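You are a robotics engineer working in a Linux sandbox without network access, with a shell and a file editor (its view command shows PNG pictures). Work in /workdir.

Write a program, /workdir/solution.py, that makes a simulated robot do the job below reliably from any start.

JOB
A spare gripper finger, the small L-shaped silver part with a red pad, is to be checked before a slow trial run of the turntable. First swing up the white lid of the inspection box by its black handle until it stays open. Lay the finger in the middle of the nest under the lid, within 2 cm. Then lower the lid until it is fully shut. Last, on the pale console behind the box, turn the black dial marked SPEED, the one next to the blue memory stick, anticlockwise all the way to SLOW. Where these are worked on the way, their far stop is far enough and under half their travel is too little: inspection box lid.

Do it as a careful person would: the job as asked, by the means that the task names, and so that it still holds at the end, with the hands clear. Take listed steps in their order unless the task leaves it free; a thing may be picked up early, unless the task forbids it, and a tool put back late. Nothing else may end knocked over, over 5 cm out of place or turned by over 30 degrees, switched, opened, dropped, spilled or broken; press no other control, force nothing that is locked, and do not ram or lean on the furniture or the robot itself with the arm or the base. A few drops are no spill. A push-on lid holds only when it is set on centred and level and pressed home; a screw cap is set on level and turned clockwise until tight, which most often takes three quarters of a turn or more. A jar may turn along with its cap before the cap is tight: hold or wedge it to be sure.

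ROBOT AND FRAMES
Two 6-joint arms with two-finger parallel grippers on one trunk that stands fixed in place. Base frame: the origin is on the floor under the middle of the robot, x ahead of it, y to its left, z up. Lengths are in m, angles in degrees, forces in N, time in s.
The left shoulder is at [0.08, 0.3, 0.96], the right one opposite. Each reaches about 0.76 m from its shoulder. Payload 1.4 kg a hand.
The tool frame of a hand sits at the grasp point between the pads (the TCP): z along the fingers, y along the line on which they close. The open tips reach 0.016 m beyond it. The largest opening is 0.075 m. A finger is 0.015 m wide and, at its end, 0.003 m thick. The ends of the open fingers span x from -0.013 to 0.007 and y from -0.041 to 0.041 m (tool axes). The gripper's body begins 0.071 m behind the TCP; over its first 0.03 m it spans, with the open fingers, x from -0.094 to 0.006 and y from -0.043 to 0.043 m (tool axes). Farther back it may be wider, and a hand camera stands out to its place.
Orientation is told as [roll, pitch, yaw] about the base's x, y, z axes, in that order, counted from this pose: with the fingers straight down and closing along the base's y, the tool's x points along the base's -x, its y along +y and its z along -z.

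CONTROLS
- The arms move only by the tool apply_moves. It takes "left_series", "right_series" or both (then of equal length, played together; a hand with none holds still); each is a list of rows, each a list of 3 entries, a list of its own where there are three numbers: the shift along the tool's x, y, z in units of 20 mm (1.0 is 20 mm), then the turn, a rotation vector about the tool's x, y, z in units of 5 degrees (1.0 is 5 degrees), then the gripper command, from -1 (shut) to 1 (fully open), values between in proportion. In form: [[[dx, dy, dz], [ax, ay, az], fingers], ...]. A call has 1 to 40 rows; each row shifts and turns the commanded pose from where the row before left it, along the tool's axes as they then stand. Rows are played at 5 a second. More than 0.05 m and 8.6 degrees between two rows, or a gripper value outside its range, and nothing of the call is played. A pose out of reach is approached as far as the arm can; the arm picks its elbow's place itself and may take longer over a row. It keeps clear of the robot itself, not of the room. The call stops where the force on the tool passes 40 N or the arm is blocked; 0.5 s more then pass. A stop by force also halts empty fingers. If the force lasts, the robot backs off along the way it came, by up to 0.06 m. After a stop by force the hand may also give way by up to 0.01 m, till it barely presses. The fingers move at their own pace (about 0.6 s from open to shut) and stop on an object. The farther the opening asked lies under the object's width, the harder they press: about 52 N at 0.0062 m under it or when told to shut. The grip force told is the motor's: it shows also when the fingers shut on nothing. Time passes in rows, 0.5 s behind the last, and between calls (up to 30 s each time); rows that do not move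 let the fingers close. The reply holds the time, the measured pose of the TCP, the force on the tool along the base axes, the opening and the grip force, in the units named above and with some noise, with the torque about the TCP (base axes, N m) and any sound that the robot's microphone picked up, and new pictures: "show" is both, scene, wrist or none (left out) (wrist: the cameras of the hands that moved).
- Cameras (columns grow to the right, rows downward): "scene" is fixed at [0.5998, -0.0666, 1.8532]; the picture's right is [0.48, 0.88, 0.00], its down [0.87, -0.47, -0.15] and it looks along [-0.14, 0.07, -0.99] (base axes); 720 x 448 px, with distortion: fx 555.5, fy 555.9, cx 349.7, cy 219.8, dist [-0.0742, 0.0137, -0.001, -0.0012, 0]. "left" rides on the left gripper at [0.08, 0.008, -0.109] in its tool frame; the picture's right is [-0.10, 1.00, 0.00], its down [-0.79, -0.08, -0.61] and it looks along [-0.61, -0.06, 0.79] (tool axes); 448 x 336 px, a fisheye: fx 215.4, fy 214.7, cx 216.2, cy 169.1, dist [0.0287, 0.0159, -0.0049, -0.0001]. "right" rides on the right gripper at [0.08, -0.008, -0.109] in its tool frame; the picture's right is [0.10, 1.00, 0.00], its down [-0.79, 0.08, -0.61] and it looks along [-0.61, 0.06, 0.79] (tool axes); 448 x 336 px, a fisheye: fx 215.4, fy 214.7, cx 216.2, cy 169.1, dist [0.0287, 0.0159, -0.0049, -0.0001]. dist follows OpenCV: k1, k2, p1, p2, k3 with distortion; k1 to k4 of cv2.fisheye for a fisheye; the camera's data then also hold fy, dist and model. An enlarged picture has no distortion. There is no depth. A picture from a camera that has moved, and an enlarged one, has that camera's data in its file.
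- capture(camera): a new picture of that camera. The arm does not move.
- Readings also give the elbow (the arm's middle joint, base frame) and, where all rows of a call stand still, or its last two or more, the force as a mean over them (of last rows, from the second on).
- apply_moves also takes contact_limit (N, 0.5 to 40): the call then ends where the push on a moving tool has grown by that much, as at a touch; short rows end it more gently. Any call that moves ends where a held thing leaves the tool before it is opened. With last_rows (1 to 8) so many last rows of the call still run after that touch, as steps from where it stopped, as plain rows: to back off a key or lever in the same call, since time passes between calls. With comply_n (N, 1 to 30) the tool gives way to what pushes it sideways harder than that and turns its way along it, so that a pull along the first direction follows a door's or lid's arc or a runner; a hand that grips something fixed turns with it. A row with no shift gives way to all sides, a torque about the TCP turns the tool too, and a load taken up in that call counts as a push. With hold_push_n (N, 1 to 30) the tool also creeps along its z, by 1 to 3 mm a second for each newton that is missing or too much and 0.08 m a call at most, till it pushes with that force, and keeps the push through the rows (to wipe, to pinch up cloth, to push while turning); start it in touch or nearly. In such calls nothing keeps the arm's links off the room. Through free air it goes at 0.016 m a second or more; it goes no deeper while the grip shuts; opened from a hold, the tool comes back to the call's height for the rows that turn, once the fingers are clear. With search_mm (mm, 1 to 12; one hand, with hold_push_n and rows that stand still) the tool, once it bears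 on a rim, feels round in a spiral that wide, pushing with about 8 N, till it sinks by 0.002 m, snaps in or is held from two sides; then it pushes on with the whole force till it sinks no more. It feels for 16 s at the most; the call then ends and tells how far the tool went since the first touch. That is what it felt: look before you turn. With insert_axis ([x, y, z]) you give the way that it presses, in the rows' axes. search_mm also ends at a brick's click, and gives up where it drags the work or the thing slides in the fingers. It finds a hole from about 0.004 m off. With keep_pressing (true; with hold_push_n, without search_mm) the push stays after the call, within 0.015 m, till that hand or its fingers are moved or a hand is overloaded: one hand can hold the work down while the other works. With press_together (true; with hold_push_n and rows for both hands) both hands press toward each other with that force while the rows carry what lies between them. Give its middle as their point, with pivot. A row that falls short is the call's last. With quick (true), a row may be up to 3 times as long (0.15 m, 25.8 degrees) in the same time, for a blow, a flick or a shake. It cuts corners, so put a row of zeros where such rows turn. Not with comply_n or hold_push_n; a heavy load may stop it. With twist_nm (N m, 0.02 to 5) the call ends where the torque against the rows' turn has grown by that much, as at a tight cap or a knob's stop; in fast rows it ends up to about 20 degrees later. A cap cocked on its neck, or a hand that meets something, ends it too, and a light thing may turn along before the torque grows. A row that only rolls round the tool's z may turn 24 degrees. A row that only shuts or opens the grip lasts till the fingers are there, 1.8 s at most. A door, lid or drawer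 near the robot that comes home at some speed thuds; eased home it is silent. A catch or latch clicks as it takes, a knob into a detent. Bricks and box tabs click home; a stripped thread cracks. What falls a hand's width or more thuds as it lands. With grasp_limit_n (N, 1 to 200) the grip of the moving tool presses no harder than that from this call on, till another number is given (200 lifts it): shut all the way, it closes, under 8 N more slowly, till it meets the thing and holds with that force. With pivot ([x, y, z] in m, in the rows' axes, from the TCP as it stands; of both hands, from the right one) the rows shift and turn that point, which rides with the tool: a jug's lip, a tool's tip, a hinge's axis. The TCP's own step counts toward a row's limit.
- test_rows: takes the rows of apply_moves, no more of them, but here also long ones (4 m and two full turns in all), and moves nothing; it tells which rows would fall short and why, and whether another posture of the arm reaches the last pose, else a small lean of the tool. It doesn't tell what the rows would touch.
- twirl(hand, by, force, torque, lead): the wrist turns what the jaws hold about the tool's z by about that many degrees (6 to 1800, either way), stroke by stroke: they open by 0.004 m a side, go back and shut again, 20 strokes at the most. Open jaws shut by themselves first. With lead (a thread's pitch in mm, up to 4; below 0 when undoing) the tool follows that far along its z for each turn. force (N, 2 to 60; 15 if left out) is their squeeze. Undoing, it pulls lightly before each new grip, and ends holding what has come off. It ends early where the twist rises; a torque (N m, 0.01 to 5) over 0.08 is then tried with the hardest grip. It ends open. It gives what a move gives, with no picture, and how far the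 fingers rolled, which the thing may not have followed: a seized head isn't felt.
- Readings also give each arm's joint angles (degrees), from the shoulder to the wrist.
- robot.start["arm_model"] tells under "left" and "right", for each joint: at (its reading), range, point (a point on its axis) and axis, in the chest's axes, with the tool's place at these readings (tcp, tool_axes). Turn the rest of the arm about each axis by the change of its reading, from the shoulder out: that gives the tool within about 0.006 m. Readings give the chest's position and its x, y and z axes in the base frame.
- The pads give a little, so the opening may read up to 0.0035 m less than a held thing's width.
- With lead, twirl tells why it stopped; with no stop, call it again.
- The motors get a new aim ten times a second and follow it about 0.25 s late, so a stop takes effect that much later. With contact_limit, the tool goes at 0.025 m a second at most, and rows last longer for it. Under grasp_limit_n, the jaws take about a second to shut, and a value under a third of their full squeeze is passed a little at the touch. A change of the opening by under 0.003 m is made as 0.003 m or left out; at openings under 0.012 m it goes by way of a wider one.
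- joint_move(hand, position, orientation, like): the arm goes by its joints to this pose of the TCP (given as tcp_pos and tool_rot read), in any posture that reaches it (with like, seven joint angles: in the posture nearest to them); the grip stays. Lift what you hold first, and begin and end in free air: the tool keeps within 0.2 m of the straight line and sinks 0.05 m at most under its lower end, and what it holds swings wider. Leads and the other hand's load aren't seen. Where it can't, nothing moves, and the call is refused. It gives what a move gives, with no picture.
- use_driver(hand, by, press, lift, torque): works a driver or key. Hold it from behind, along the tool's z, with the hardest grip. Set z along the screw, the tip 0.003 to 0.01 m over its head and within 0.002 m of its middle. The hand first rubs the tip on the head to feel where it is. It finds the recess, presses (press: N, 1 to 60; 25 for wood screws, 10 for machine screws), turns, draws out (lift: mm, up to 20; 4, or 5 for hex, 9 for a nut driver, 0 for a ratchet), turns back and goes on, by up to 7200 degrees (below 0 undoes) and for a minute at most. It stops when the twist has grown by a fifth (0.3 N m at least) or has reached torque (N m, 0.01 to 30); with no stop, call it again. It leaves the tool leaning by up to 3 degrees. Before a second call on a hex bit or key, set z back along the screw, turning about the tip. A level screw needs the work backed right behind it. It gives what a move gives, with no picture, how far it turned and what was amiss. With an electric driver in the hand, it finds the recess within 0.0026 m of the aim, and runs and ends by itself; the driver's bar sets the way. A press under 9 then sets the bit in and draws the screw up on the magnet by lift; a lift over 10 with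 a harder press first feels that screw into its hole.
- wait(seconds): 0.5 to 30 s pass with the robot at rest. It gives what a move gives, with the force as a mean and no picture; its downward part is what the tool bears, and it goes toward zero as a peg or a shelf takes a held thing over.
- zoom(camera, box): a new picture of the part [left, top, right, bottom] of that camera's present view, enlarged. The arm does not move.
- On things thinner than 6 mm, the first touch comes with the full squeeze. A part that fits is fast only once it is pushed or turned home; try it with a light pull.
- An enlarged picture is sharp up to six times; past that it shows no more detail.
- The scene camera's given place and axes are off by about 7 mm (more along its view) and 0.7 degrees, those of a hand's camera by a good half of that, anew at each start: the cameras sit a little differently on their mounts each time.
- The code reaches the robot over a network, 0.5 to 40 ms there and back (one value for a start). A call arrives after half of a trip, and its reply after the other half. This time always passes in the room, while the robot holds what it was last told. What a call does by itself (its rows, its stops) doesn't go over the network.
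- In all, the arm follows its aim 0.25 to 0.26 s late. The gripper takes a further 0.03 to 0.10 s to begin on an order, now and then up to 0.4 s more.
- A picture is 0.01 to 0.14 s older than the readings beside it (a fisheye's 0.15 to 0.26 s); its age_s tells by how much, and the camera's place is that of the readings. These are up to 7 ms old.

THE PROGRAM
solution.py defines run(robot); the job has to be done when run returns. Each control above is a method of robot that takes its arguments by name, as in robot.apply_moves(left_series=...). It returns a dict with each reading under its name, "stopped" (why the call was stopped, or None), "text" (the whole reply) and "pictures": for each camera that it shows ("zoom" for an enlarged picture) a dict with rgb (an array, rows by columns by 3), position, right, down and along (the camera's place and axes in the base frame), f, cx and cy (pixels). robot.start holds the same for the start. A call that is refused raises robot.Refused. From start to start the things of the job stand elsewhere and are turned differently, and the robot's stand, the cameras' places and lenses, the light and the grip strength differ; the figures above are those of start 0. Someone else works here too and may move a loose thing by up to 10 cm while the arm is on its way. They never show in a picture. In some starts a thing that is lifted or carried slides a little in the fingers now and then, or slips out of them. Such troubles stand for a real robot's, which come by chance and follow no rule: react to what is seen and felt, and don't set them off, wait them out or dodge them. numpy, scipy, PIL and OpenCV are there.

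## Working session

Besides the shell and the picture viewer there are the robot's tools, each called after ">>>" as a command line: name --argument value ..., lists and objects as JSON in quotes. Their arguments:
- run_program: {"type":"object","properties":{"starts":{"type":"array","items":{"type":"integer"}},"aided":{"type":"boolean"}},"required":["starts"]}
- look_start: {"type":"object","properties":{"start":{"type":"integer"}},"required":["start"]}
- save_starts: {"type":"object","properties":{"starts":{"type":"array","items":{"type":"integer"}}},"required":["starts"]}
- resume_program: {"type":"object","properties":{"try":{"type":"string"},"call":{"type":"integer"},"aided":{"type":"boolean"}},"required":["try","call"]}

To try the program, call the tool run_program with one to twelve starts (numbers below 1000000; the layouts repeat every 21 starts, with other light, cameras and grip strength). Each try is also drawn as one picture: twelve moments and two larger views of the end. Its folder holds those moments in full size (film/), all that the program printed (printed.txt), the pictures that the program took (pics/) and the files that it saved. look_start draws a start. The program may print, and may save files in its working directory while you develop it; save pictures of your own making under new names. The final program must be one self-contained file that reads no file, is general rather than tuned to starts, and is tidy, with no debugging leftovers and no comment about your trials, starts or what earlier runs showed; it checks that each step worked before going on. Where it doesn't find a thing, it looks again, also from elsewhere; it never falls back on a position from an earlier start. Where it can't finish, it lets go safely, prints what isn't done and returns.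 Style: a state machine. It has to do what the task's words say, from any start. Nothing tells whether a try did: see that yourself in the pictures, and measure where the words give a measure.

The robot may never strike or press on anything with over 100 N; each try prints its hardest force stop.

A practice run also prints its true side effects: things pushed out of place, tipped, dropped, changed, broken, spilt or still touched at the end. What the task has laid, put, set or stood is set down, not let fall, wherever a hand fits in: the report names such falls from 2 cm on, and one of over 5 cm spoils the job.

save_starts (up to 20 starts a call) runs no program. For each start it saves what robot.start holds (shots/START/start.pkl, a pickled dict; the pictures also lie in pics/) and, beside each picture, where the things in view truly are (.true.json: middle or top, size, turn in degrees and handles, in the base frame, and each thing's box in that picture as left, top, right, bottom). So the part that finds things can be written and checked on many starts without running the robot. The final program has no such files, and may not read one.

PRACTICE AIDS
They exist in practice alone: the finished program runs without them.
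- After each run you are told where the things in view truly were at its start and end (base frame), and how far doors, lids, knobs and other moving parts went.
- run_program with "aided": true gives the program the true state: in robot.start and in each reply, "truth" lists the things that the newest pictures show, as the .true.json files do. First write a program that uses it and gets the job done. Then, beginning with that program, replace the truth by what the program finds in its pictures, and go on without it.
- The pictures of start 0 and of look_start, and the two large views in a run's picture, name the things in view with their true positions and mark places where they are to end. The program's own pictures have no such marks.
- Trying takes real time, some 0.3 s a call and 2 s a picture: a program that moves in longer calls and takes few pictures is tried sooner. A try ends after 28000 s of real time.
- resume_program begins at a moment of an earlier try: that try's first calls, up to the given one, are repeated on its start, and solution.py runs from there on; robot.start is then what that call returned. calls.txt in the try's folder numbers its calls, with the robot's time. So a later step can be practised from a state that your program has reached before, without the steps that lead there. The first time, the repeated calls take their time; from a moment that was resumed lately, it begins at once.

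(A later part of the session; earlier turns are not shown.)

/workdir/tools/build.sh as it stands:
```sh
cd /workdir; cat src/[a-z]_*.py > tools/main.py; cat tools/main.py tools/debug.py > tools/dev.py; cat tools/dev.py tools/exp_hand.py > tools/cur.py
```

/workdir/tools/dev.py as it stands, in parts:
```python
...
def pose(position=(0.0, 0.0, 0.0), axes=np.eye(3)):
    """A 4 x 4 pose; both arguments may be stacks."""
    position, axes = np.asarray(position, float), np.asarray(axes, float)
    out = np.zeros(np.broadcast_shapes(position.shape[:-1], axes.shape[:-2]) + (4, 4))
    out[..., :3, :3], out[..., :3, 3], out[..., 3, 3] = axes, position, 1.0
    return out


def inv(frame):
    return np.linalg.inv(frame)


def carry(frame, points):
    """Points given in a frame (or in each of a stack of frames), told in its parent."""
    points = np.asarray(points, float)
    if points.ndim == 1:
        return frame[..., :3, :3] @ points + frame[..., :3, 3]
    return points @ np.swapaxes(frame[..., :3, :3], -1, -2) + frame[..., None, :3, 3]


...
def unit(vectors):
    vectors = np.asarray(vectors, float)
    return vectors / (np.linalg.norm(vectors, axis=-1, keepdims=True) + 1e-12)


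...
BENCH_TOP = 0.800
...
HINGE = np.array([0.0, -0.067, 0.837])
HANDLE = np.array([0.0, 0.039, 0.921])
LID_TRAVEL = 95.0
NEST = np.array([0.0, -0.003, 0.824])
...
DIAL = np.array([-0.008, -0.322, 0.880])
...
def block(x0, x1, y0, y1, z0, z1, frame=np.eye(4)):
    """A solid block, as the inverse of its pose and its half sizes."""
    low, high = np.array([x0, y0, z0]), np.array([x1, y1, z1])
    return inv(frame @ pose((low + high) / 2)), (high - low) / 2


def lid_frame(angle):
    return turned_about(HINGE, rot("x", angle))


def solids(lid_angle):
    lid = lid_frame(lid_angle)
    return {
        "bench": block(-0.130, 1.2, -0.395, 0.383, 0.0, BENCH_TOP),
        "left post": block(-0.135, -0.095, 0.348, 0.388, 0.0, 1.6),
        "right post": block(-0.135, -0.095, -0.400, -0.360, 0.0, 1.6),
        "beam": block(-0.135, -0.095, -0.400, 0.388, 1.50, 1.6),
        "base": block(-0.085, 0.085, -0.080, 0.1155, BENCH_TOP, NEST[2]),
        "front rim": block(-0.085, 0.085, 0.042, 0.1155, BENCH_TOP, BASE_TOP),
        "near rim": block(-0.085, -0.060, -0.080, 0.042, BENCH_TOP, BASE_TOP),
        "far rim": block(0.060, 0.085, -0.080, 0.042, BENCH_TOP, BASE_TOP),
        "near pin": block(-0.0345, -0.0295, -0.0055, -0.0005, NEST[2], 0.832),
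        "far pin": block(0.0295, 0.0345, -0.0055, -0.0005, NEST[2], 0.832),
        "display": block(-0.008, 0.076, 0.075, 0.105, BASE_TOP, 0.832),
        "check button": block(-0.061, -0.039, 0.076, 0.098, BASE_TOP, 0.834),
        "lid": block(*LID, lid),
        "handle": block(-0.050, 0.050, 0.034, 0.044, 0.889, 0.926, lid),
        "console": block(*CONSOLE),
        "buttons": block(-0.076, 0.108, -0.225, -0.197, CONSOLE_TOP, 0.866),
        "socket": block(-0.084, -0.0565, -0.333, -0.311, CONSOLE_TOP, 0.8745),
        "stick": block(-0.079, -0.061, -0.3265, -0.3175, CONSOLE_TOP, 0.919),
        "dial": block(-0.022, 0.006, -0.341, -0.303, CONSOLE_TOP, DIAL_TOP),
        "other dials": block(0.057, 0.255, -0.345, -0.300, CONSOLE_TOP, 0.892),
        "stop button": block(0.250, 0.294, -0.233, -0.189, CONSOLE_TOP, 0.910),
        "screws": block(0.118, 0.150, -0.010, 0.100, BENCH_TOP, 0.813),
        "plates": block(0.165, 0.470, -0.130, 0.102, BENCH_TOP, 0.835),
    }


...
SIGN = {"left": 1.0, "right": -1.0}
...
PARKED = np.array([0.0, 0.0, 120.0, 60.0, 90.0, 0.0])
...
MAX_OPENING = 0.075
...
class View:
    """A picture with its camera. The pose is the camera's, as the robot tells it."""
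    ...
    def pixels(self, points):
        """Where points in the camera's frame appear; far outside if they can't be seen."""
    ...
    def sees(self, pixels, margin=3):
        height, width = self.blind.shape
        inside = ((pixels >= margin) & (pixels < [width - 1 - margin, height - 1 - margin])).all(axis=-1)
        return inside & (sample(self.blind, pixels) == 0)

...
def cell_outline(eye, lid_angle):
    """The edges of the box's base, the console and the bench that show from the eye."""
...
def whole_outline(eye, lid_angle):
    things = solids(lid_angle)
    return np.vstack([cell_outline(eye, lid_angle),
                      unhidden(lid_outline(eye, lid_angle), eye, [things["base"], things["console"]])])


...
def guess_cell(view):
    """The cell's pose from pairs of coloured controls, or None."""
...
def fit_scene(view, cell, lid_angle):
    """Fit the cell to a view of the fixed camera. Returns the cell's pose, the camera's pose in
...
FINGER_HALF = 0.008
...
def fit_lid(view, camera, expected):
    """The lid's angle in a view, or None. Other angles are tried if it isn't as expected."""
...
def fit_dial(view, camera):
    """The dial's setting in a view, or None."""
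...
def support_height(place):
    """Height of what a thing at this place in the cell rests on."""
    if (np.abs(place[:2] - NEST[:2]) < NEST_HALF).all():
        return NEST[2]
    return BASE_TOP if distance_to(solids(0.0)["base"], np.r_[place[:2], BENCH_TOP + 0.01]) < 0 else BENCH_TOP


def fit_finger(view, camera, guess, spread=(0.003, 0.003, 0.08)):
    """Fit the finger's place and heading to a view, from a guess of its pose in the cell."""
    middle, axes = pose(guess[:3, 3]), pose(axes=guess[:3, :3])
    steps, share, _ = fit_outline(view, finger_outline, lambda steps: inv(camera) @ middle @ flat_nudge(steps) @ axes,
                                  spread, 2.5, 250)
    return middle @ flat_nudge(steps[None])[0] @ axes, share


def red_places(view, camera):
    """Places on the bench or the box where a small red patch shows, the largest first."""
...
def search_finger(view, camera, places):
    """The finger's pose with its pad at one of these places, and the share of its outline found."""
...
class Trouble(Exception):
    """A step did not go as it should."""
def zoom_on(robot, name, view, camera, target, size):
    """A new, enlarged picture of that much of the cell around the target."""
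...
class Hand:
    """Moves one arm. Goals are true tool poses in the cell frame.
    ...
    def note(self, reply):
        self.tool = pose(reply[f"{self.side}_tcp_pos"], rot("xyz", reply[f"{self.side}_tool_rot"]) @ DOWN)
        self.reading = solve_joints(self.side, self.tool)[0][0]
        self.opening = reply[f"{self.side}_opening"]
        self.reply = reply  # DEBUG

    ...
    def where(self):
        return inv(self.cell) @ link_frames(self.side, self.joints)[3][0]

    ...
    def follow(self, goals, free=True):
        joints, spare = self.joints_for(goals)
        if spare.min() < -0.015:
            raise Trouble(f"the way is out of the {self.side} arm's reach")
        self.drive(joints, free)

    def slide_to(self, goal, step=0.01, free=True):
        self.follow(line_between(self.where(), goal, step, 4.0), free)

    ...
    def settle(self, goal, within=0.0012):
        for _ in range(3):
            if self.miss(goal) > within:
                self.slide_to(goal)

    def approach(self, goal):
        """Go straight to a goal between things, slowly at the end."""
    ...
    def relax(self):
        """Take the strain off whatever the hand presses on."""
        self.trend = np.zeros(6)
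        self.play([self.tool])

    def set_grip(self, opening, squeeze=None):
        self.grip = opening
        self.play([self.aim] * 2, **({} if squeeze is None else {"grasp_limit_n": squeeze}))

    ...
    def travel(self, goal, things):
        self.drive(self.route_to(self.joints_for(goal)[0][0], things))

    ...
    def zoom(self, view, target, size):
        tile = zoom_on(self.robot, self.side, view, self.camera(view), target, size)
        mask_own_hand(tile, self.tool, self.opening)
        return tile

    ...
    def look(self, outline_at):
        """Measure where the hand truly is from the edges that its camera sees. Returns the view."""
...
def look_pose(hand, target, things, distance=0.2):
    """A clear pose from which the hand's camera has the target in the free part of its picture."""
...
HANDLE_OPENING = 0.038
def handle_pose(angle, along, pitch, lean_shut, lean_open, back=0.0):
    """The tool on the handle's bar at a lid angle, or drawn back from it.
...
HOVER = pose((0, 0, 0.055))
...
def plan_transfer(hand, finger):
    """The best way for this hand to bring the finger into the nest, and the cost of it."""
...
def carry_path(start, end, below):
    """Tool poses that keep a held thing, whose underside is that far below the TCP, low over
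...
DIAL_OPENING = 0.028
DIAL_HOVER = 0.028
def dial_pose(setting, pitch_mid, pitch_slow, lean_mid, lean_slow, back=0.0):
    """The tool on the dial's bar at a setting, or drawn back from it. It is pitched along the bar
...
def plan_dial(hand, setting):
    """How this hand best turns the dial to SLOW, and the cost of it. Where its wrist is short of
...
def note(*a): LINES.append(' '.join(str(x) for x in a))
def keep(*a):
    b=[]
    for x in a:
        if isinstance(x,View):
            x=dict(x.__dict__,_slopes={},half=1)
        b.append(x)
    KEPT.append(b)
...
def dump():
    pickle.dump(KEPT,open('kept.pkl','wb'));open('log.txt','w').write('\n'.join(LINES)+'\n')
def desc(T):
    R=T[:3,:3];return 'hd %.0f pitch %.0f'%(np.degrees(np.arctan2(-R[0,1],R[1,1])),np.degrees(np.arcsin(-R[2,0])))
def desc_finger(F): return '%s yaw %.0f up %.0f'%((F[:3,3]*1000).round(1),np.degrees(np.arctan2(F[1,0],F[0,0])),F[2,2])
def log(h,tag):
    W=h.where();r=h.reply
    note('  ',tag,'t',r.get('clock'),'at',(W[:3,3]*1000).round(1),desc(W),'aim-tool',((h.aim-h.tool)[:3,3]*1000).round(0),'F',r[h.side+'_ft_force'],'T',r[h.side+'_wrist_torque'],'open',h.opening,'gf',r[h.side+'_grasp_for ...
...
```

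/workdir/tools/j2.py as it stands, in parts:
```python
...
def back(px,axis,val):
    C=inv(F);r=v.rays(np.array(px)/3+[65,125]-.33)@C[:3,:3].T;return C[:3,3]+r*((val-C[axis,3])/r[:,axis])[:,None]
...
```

```bash
cd /workdir && cat > src/h_job.py <<'EOF'
# ---------------------------------------------------------------- the job


class State(Enum):
    SURVEY = "find the inspection box and the console"
    OPEN_LID = "swing the lid open"
    FIND_FINGER = "find the spare finger"
    TAKE_FINGER = "pick up the finger"
    LAY_FINGER = "lay the finger in the nest"
    SHUT_LID = "shut the lid"
    TURN_DIAL = "turn the SPEED dial to SLOW"
    CLEAR = "take the hands clear"
    DONE = "done"


FINGER_SHARE = 0.27
SEARCH_PLACES = np.array([(x, y, BENCH_TOP) for x in np.arange(-0.12, 0.30, 0.02) for y in np.arange(-0.04, 0.38, 0.02)])


class Job:
    """Each state has a method of its name, which checks its own work and returns the next state."""

    def __init__(self, robot):
        self.robot = robot
        self.hands = [Hand(robot, side) for side in SIGN]
        self.scene, self.scene_camera = View(robot.start["pictures"]["scene"]), None
        self.lid, self.finger = 0.0, None
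        self.carrier, self.transfer, self.below = None, None, 0.0

    def things(self):
        things = solids(self.lid)
        if self.finger is not None:
            things["finger"] = block(-0.028, 0.028, -0.015, 0.015, -FINGER_HALF, FINGER_HALF, self.finger)
        return things

    def outline(self, eye):
        return whole_outline(eye, self.lid)

    def fixed_outline(self, eye):
        return cell_outline(eye, self.lid)

    def park(self, but=None):
        for hand in self.hands:
            if hand is not but:
                hand.park(self.things())

    def best_hand(self, planner):
        """The hand that does a step best. The other one is taken out of its way."""
        hand = min(self.hands, key=lambda hand: planner(hand)[1])
        self.park(but=hand)
        return hand

    def plan(self, hand, planner):
        plan, _ = planner(hand)
        note('  plan', hand.side, _, plan if isinstance(plan, np.ndarray) else plan and (plan.width, plan.opening, desc(plan.take), desc(plan.lay)))  # DEBUG
        if plan is None:
            raise Trouble("it is out of reach")
        return plan

    def sight(self, hand, target, distance):
        """Bring the hand's camera over the target and measure the hand there. Returns the view."""
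        hand.grip = MAX_OPENING
        hand.travel(look_pose(hand, target, self.things(), distance), self.things())
        return hand.look(self.fixed_outline)

    def survey(self):
        guess = guess_cell(self.scene)
        cell, camera, share = (None, None, 0.0) if guess is None else fit_scene(self.scene, guess, self.lid)
        note('  scene share %.2f' % share)  # DEBUG
        if share < 0.25:
            raise Trouble("the box and the console are not in view")
        self.scene_camera = camera
        for hand in self.hands:
            hand.cell = cell
        return State.OPEN_LID

    def measure_lid(self, hand):
        view = self.sight(hand, carry(lid_frame(self.lid), [0.0, 0.0, 0.855]) * [1, 0.6, 1], 0.24)
        keep('lid', view, hand.camera(view), self.lid)  # DEBUG
        angle = fit_lid(view, hand.camera(view), self.lid)
        if angle is None:
            raise Trouble("the lid is not in view")
        self.lid = angle

    def swing_lid(self, hand, goal):
        hold = self.plan(hand, plan_handle)
        hand.grip = HANDLE_OPENING
        hand.travel(handle_pose(self.lid, *hold, 0.05), self.things())
        hand.look(self.outline)
        hand.approach(handle_pose(self.lid, *hold))
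        log(hand, 'at handle')  # DEBUG
        hand.set_grip(0.0, 18)
        log(hand, 'handle')  # DEBUG
        if not 0.006 < hand.opening < 0.018:
            raise Trouble("the jaws missed the handle")
        way = np.sign(goal - LID_TRAVEL / 2)
        try:
            for to_go in (np.r_[np.arange(92, 19, -4), np.arange(17, 8, -2)], np.arange(8, 2, -0.5), np.arange(2, -3.6, -0.5)):
                angles = goal - way * to_go
                angles = angles[way * (angles - self.lid) > 0]
                if len(angles):
                    hand.follow(handle_pose(angles[:, None], *hold), free=False)
                    log(hand, 'swung %.1f' % lid_angle_at(hand.where()[:3, 3]))  # DEBUG
        finally:
            self.lid = float(np.clip(lid_angle_at(hand.where()[:3, 3]), 0, LID_TRAVEL))
        hand.relax()
        hand.set_grip(HANDLE_OPENING)
        log(hand, 'let go')  # DEBUG
        hand.slide_to(handle_pose(self.lid, *hold, 0.055))
        log(hand, 'back')  # DEBUG

    def set_lid(self, goal, within):
        hand = self.best_hand(plan_handle)
        self.measure_lid(hand)
        if abs(self.lid - goal) > within:
            self.swing_lid(hand, goal)
            self.measure_lid(hand)
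        if abs(self.lid - goal) > within:
            raise Trouble(f"the lid stays at {self.lid:.0f} degrees")

    def open_lid(self):
        self.set_lid(LID_TRAVEL, 9.0)
        return State.FIND_FINGER

    def shut_lid(self):
        self.set_lid(0.0, 1.5)
        return State.TURN_DIAL

    def search(self, view, camera, zoom, near):
        """Go through enlarged parts of a view, from a likely place outward, for the finger's pose."""
        places = SEARCH_PLACES[np.argsort(np.linalg.norm(SEARCH_PLACES - near, axis=1))]
        places = places[view.sees(view.pixels(carry(inv(camera), places)))]
        while len(places):
            tile = zoom(places[0], 0.21)
            finger, share = search_finger(tile, camera, red_places(tile, camera)[:4])
            keep('tile', tile, camera, finger, share)  # DEBUG
            note('   tile', places[0].round(2), 'share %.2f' % share, None if finger is None else desc_finger(finger))  # DEBUG
            if share > FINGER_SHARE:
                return finger
            places = places[1:][~tile.sees(tile.pixels(carry(inv(camera), places[1:])), 50)]
        return None

    def search_with_hand(self, hand, view, near):
        return self.search(view, hand.camera(view), lambda place, size: hand.zoom(view, place, size), near)

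    def find_finger(self):
        near = np.array([0.06, 0.2, BENCH_TOP]) if self.finger is None else self.finger[:3, 3]
        self.park()
        self.finger = self.search(self.scene, self.scene_camera, lambda place, size: zoom_on(
            self.robot, "scene", self.scene, self.scene_camera, place, size), near)
        for target in ((0.0, 0.06, BENCH_TOP), near, (-0.04, 0.26, BENCH_TOP), (0.16, 0.24, BENCH_TOP)):
            if self.finger is None:
                self.finger = self.search_with_hand(self.hands[0], self.sight(self.hands[0], np.array(target), 0.22), target)
        if self.finger is None:
            raise Trouble("it is nowhere in view")
        return State.SHUT_LID if np.linalg.norm(self.finger[:2, 3] - NEST[:2]) < 0.013 else State.TAKE_FINGER

    def update_finger(self, hand, view):
        """Look closely where the finger was seen, and bring its pose up to date."""
        tile = hand.zoom(view, self.finger[:3, 3], 0.11)
        finger, share = fit_finger(tile, hand.camera(view), self.finger)
        keep('close', tile, hand.camera(view), finger, share)  # DEBUG
        note('   close share %.2f' % share, desc_finger(finger))  # DEBUG
        if share < FINGER_SHARE:
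            raise Trouble("the finger is no longer where it was")
        self.finger = finger

    def take_finger(self):
        def planner(hand):
            return plan_transfer(hand, self.finger)

        hand = self.best_hand(planner)
        if not hand.measured:
            self.sight(hand, NEST + [0, 0.03, 0], 0.22)
        self.update_finger(hand, self.sight(hand, (2 * self.finger[:3, 3] + NEST) / 3, 0.22))
        transfer = self.plan(hand, planner)
        hand.grip = transfer.opening
        hand.travel(HOVER @ transfer.take, self.things())
        before = self.finger
        self.update_finger(hand, hand.look(self.outline))
        take = self.finger @ inv(before) @ transfer.take
        hand.approach(take)
        log(hand, 'at finger')  # DEBUG
        keep('bottom', hand.view(), hand.tool, hand.where(), self.finger)  # DEBUG
        hand.set_grip(0.0, 30)
        log(hand, 'gripped')  # DEBUG
        if abs(hand.opening - transfer.width) > 0.005:
            raise Trouble("the jaws missed the finger")
        transfer.take = take
        self.carrier, self.transfer = hand, transfer
        self.below = hand.where()[2, 3] - support_height(self.finger[:3, 3])
        return State.LAY_FINGER

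    def lay_finger(self):
        hand, transfer = self.carrier, self.transfer
        lay = transfer.lay @ inv(transfer.take) @ hand.where()
        path = carry_path(hand.where(), lay, self.below)
        hand.slide_to(path[0])
        log(hand, 'lifted')  # DEBUG
        hand.follow(path[1:])
        log(hand, 'carried')  # DEBUG
        self.finger = transfer.lay @ inv(transfer.take) @ self.finger
        if abs(hand.opening - transfer.width) > 0.007:
            raise Trouble("the finger slipped out of the jaws")
        hand.look(self.outline)
        hand.settle(path[-1])
        hand.slide_to(pose((0, 0, -0.003)) @ lay, 0.004, free=False)
        log(hand, 'down')  # DEBUG
        hand.set_grip(min(hand.opening + 0.012, MAX_OPENING))
        self.carrier = None
        hand.slide_to(HOVER @ hand.where())
        return State.FIND_FINGER

    def measure_dial(self, hand):
        view = self.sight(hand, DIAL, 0.2)
        tile = hand.zoom(view, DIAL, 0.08)
        keep('dial', tile, hand.camera(view))  # DEBUG
        setting = fit_dial(tile, hand.camera(view))
        if setting is None:
            raise Trouble("the dial is not in view")
        return setting

    def twist_dial(self, hand, setting):
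        start, *hold = self.plan(hand, lambda hand: plan_dial(hand, setting))
        hand.grip = DIAL_OPENING
        hand.travel(dial_pose(start, *hold, DIAL_HOVER), self.things())
        hand.look(self.outline)
        hand.approach(dial_pose(start, *hold))
        log(hand, 'at dial')  # DEBUG
        hand.set_grip(0.0, 15)
        log(hand, 'gripped')  # DEBUG
        if not 0.004 < hand.opening < 0.02:
            raise Trouble("the jaws missed the dial")
        hand.follow(dial_pose(np.linspace(start, -6, 20)[1:, None], *hold), free=False)
        log(hand, 'turned')  # DEBUG
        hand.relax()
        hand.set_grip(DIAL_OPENING)
        hand.slide_to(dial_pose(0, *hold, DIAL_HOVER))

    def turn_dial(self):
        hand = self.best_hand(lambda hand: plan_dial(hand, 50))
        setting = self.measure_dial(hand)
        if setting > 3:
            self.twist_dial(hand, setting)
            setting = self.measure_dial(hand)
        if setting > 3:
            raise Trouble(f"the dial stays {setting:.0f} degrees short of SLOW")
        return State.CLEAR

    def clear(self):
        self.park()
        return State.DONE

    def let_go(self):
        """Set down what is carried, open the jaws and draw the hands back."""
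        for hand in self.hands:
            if hand.cell is None or np.abs(hand.joints - PARKED).max() < 3:
                continue
            if hand is self.carrier and hand.opening > 0.006:
                down = hand.where()
                down[2, 3] = support_height(down[:3, 3]) + self.below
                hand.slide_to(down, 0.004, free=False)
            if hand.grip == 0:
                hand.set_grip(min(hand.opening + 0.018, MAX_OPENING))
            self.carrier = None
            here = hand.where()
            hand.slide_to(pose(0.03 * unit([0, 0, 1] - here[:3, 2])) @ here)


RETRY = {State.TAKE_FINGER: State.FIND_FINGER, State.LAY_FINGER: State.FIND_FINGER}
ATTEMPTS = 5


def run(robot):
    job, state, failures = Job(robot), State.SURVEY, Counter()
    while state is not State.DONE:
        note(state.name, job.hands[0].reply['clock'], job.hands[1].reply['clock'])  # DEBUG
        try:
            state = getattr(job, state.name.lower())()
        except (Trouble, robot.Refused) as trouble:
            print(f"Could not {state.value}: {trouble}")
            note('TROUBLE', trouble)  # DEBUG
            failures[state] += 1
            job.let_go()
            if failures[state] == ATTEMPTS:
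                job.park()
                break
            state = RETRY.get(state, state)
    dump()  # DEBUG
EOF
python3 - <<'EOF'
p='/workdir/src/b_cell.py';s=open(p).read()
s=s.replace('''def solids(lid_angle):''','''def lid_angle_at(place):
    """The lid's angle when its handle is at this place."""
    (_, y, z), (_, shut_y, shut_z) = place - HINGE, HANDLE - HINGE
    return np.degrees(np.arctan2(z, y) - np.arctan2(shut_z, shut_y))


def solids(lid_angle):''')
open(p,'w').write(s)
EOF
sh tools/build.sh; cp tools/dev.py solution.py; python3 -c "import solution"
```

```text
(no output)
```

>>> run_program --starts '[200,217,212,206]'

```text
start 200: the program ran to its end; ended at 226 s after 94 calls; force stops 0; side effects: none; picture: runs/015_start200/film.png
truly, at the start (base frame, m): inspection box lid middle [0.59, 0.066, 0.874], turned to -0.0 degrees (shut 0.0, open 95.0); gripper finger middle [0.638, 0.263, 0.808], turned -90.0 degrees; speed dial middle [0.582, -0.256, 0.872], turned to 50.0 degrees (shut 0.0, open 100.0); check button middle [0.54, 0.153, 0.831], slid to -0.0 (shut 0.0, open 0.003); memory stick middle [0.52, -0.256, 0.89], turned -180.0 degrees; save button middle [0.528, -0.145, 0.863], slid to -0.0 (shut 0.0, open 0.003); reset button middle [0.58, -0.145, 0.863], slid to -0.0 (shut 0.0, open 0.003); direction dial middle [0.664, -0.256, 0.872], turned to 0.0 degrees (shut 0.0, open 90.0); home button middle [0.632, -0.145, 0.863], slid to -0.0 (shut 0.0, open 0.003); socket screw middle [0.722, 0.145, 0.805], turned 68.0 degrees; socket screw middle [0.728, 0.078, 0.805], turned -112.0 degrees; start button middle [0.684, -0.145, 0.863], slid to -0.0 (shut 0.0, open 0.003); mode dial middle [0.741, -0.256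, 0.872], turned to 0.0 degrees (shut 0.0, open 90.0)
truly, at the end (base frame, m): inspection box lid middle [0.59, 0.066, 0.874], turned to 0.0 degrees (shut 0.0, open 95.0); gripper finger middle [0.593, 0.069, 0.832], turned -161.0 degrees; inspection box nest top [0.59, 0.063, 0.824], turned -180.0 degrees; speed dial middle [0.582, -0.256, 0.872], turned to -0.0 degrees (shut 0.0, open 100.0); memory stick middle [0.52, -0.256, 0.89], turned -180.0 degrees; save button middle [0.528, -0.145, 0.863], slid to -0.0 (shut 0.0, open 0.003); check button middle [0.54, 0.153, 0.831], slid to -0.0 (shut 0.0, open 0.003); reset button middle [0.58, -0.145, 0.863], slid to -0.0 (shut 0.0, open 0.003); direction dial middle [0.664, -0.256, 0.872], turned to 0.0 degrees (shut 0.0, open 90.0); home button middle [0.632, -0.145, 0.863], slid to -0.0 (shut 0.0, open 0.003); start button middle [0.684, -0.145, 0.863], slid to -0.0 (shut 0.0, open 0.003)
truly, parts that move: inspection box lid turns from 0 (shut) to 95 (open) degrees: -0 at the start, -0 to 94.9 on the way, 0 at the end; speed dial turns from 0 (shut) to 100 (open) degrees: 50 at the start, -0 to 50.6 on the way, -0 at the end; check button slides from 0 (shut) to 3 (open) mm: -0 at the start, -0 to -0 on the way, -0 at the end; save button slides from 0 (shut) to 3 (open) mm: -0 at the start, -0 to -0 on the way, -0 at the end; reset button slides from 0 (shut) to 3 (open) mm: -0 at the start, -0 to -0 on the way, -0 at the end; direction dial turns from 0 (shut) to 90 (open) degrees: 0 at the start, 0 to 0 on the way, 0 at the end; home button slides from 0 (shut) to 3 (open) mm: -0 at the start, -0 to -0 on the way, -0 at the end; start button slides from 0 (shut) to 3 (open) mm: -0 at the start, -0 to -0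 on the way, -0 at the end

start 217: the program ran to its end; ended at 221 s after 95 calls; force stops 0; side effects: none; picture: runs/015_start217/film.png
truly, at the start (base frame, m): inspection box lid middle [0.64, 0.066, 0.874], turned to -0.0 degrees (shut 0.0, open 95.0); gripper finger middle [0.64, 0.256, 0.808], turned -90.0 degrees; speed dial middle [0.632, -0.256, 0.872], turned to 50.0 degrees (shut 0.0, open 100.0); check button middle [0.59, 0.153, 0.831], slid to -0.0 (shut 0.0, open 0.003); memory stick middle [0.57, -0.256, 0.89], turned -180.0 degrees; save button middle [0.578, -0.145, 0.863], slid to -0.0 (shut 0.0, open 0.003); reset button middle [0.63, -0.145, 0.863], slid to -0.0 (shut 0.0, open 0.003); home button middle [0.682, -0.145, 0.863], slid to -0.0 (shut 0.0, open 0.003); direction dial middle [0.714, -0.256, 0.872], turned to 0.0 degrees (shut 0.0, open 90.0); socket screw middle [0.772, 0.145, 0.805], turned 68.0 degrees; socket screw middle [0.778, 0.078, 0.805], turned -112.0 degrees
truly, at the end (base frame, m): inspection box lid middle [0.64, 0.066, 0.874], turned to -0.0 degrees (shut 0.0, open 95.0); gripper finger middle [0.644, 0.059, 0.832], turned -150.0 degrees; inspection box nest top [0.64, 0.063, 0.824], turned -180.0 degrees; speed dial middle [0.632, -0.256, 0.872], turned to -0.0 degrees (shut 0.0, open 100.0); memory stick middle [0.57, -0.256, 0.89], turned -180.0 degrees; save button middle [0.578, -0.145, 0.863], slid to -0.0 (shut 0.0, open 0.003); check button middle [0.59, 0.153, 0.831], slid to -0.0 (shut 0.0, open 0.003); reset button middle [0.63, -0.145, 0.863], slid to -0.0 (shut 0.0, open 0.003); home button middle [0.682, -0.145, 0.863], slid to -0.0 (shut 0.0, open 0.003); direction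 dial middle [0.714, -0.256, 0.872], turned to 0.0 degrees (shut 0.0, open 90.0)
truly, parts that move: inspection box lid turns from 0 (shut) to 95 (open) degrees: -0 at the start, -0 to 94.1 on the way, -0 at the end; speed dial turns from 0 (shut) to 100 (open) degrees: 50 at the start, -0 to 50 on the way, -0 at the end; check button slides from 0 (shut) to 3 (open) mm: -0 at the start, -0 to -0 on the way, -0 at the end; save button slides from 0 (shut) to 3 (open) mm: -0 at the start, -0 to -0 on the way, -0 at the end; reset button slides from 0 (shut) to 3 (open) mm: -0 at the start, -0 to -0 on the way, -0 at the end; home button slides from 0 (shut) to 3 (open) mm: -0 at the start, -0 to -0 on the way, -0 at the end; direction dial turns from 0 (shut) to 90 (open) degrees: 0 at the start, 0 to 0 on the way, 0 at the end; start button slides from 0 (shut) to 3 (open) mm: -0 at the start, -0 to -0 on the way, -0 at the end

start 212: the program ran to its end; ended at 237 s after 92 calls; force stops 0; side effects: none; picture: runs/015_start212/film.png
truly, at the start (base frame, m): inspection box lid middle [0.64, 0.116, 0.874], turned to -0.0 degrees (shut 0.0, open 95.0); gripper finger middle [0.721, 0.332, 0.808], turned -90.0 degrees; speed dial middle [0.632, -0.206, 0.872], turned to 50.0 degrees (shut 0.0, open 100.0); check button middle [0.59, 0.203, 0.831], slid to -0.0 (shut 0.0, open 0.003); memory stick middle [0.57, -0.206, 0.89], turned -180.0 degrees; save button middle [0.578, -0.095, 0.863], slid to -0.0 (shut 0.0, open 0.003); reset button middle [0.63, -0.095, 0.863], slid to -0.0 (shut 0.0, open 0.003); socket screw middle [0.772, 0.195, 0.805], turned 68.0 degrees; direction dial middle [0.714, -0.206, 0.872], turned to 0.0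 degrees (shut 0.0, open 90.0); home button middle [0.682, -0.095, 0.863], slid to -0.0 (shut 0.0, open 0.003); socket screw middle [0.778, 0.128, 0.805], turned -112.0 degrees
truly, at the end (base frame, m): inspection box lid middle [0.64, 0.116, 0.874], turned to -0.0 degrees (shut 0.0, open 95.0); speed dial middle [0.632, -0.206, 0.872], turned to -0.0 degrees (shut 0.0, open 100.0); memory stick middle [0.57, -0.206, 0.89], turned -180.0 degrees; check button middle [0.59, 0.203, 0.831], slid to -0.0 (shut 0.0, open 0.003); save button middle [0.578, -0.095, 0.863], slid to -0.0 (shut 0.0, open 0.003); reset button middle [0.63, -0.095, 0.863], slid to -0.0 (shut 0.0, open 0.003); direction dial middle [0.714, -0.206, 0.872], turned to 0.0 degrees (shut 0.0, open 90.0)
truly, parts that move: inspection box lid turns from 0 (shut) to 95 (open) degrees: -0 at the start, -0 to 95 on the way, -0 at the end; speed dial turns from 0 (shut) to 100 (open) degrees: 50 at the start, -0 to 50 on the way, -0 at the end; check button slides from 0 (shut) to 3 (open) mm: -0 at the start, -0 to -0 on the way, -0 at the end; save button slides from 0 (shut) to 3 (open) mm: -0 at the start, -0 to -0 on the way, -0 at the end; reset button slides from 0 (shut) to 3 (open) mm: -0 at the start, -0 to -0 on the way, -0 at the end; direction dial turns from 0 (shut) to 90 (open) degrees: 0 at the start, 0 to 0 on the way, 0 at the end; home button slides from 0 (shut) to 3 (open) mm: -0 at the start, -0 to -0 on the way, -0 at the end; start button slides from 0 (shut) to 3 (open) mm: -0 at the start, -0 to -0 on the way, -0 at the end

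start 206: the program ran to its end; ended at 127 s after 39 calls; force stops 0; side effects: none; picture: runs/015_start206/film.png
truly, at the start (base frame, m): inspection box lid middle [0.37, 0.535, 0.874], turned to -0.0 degrees (shut 0.0, open 95.0); gripper finger middle [0.354, 0.723, 0.808], turned -45.0 degrees; speed dial middle [0.593, 0.301, 0.872], turned to 50.0 degrees (shut 0.0, open 100.0); check button middle [0.274, 0.561, 0.831], slid to -0.0 (shut 0.0, open 0.003); socket screw middle [0.408, 0.684, 0.805], turned 113.0 degrees; socket screw middle [0.46, 0.641, 0.805], turned -67.0 degrees; iron plate middle [0.502, 0.742, 0.816], turned -139.0 degrees; save button middle [0.476, 0.342, 0.863], slid to -0.0 (shut 0.0, open 0.003); reset button middle [0.513, 0.378, 0.863], slid to -0.0 (shut 0.0, open 0.003); iron plate middle [0.587, 0.636, 0.816], turned -133.0 degrees; home button middle [0.549, 0.415, 0.863], slid to -0.0 (shut 0.0, open 0.003); start button middle [0.586, 0.452, 0.863], slid to -0.0 (shut 0.0, open 0.003)
truly, at the end (base frame, m): inspection box lid middle [0.446, 0.459, 0.902], turned to 93.0 degrees (shut 0.0, open 95.0); gripper finger middle [0.354, 0.723, 0.808], turned -45.0 degrees; inspection box nest top [0.373, 0.532, 0.824], turned -135.0 degrees; speed dial middle [0.593, 0.301, 0.872], turned to 50.0 degrees (shut 0.0, open 100.0); save button middle [0.476, 0.342, 0.863], slid to -0.0 (shut 0.0, open 0.003); reset button middle [0.513, 0.378, 0.863], slid to -0.0 (shut 0.0, open 0.003); memory stick middle [0.549, 0.257, 0.89], turned -135.0 degrees; check button middle [0.274, 0.561, 0.831], slid to -0.0 (shut 0.0, open 0.003); home button middle [0.549, 0.415, 0.863], slid to -0.0 (shut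 0.0, open 0.003); start button middle [0.586, 0.452, 0.863], slid to -0.0 (shut 0.0, open 0.003); direction dial middle [0.651, 0.359, 0.872], turned to 0.0 degrees (shut 0.0, open 90.0); socket screw middle [0.46, 0.641, 0.805], turned -67.0 degrees; socket screw middle [0.408, 0.684, 0.805], turned 113.0 degrees; mode dial middle [0.705, 0.414, 0.872], turned to 0.0 degrees (shut 0.0, open 90.0)
truly, parts that move: inspection box lid turns from 0 (shut) to 95 (open) degrees: -0 at the start, -0 to 93 on the way, 93 at the end; speed dial turns from 0 (shut) to 100 (open) degrees: 50 at the start, 50 to 50 on the way, 50 at the end; check button slides from 0 (shut) to 3 (open) mm: -0 at the start, -0 to -0 on the way, -0 at the end; save button slides from 0 (shut) to 3 (open) mm: -0 at the start, -0 to -0 on the way, -0 at the end; reset button slides from 0 (shut) to 3 (open) mm: -0 at the start, -0 to -0 on the way, -0 at the end; home button slides from 0 (shut) to 3 (open) mm: -0 at the start, -0 to -0 on the way, -0 at the end; start button slides from 0 (shut) to 3 (open) mm: -0 at the start, -0 to -0 on the way, -0 at the end; direction dial turns from 0 (shut) to 90 (open) degrees: 0 at the start, 0 to 0 on the way, 0 at the end
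Could not swing the lid open: the lid is not in view
Could not swing the lid open: the lid is not in view
Could not swing the lid open: the lid is not in view
Could not swing the lid open: the lid is not in view
Could not swing the lid open: the lid is not in view
```

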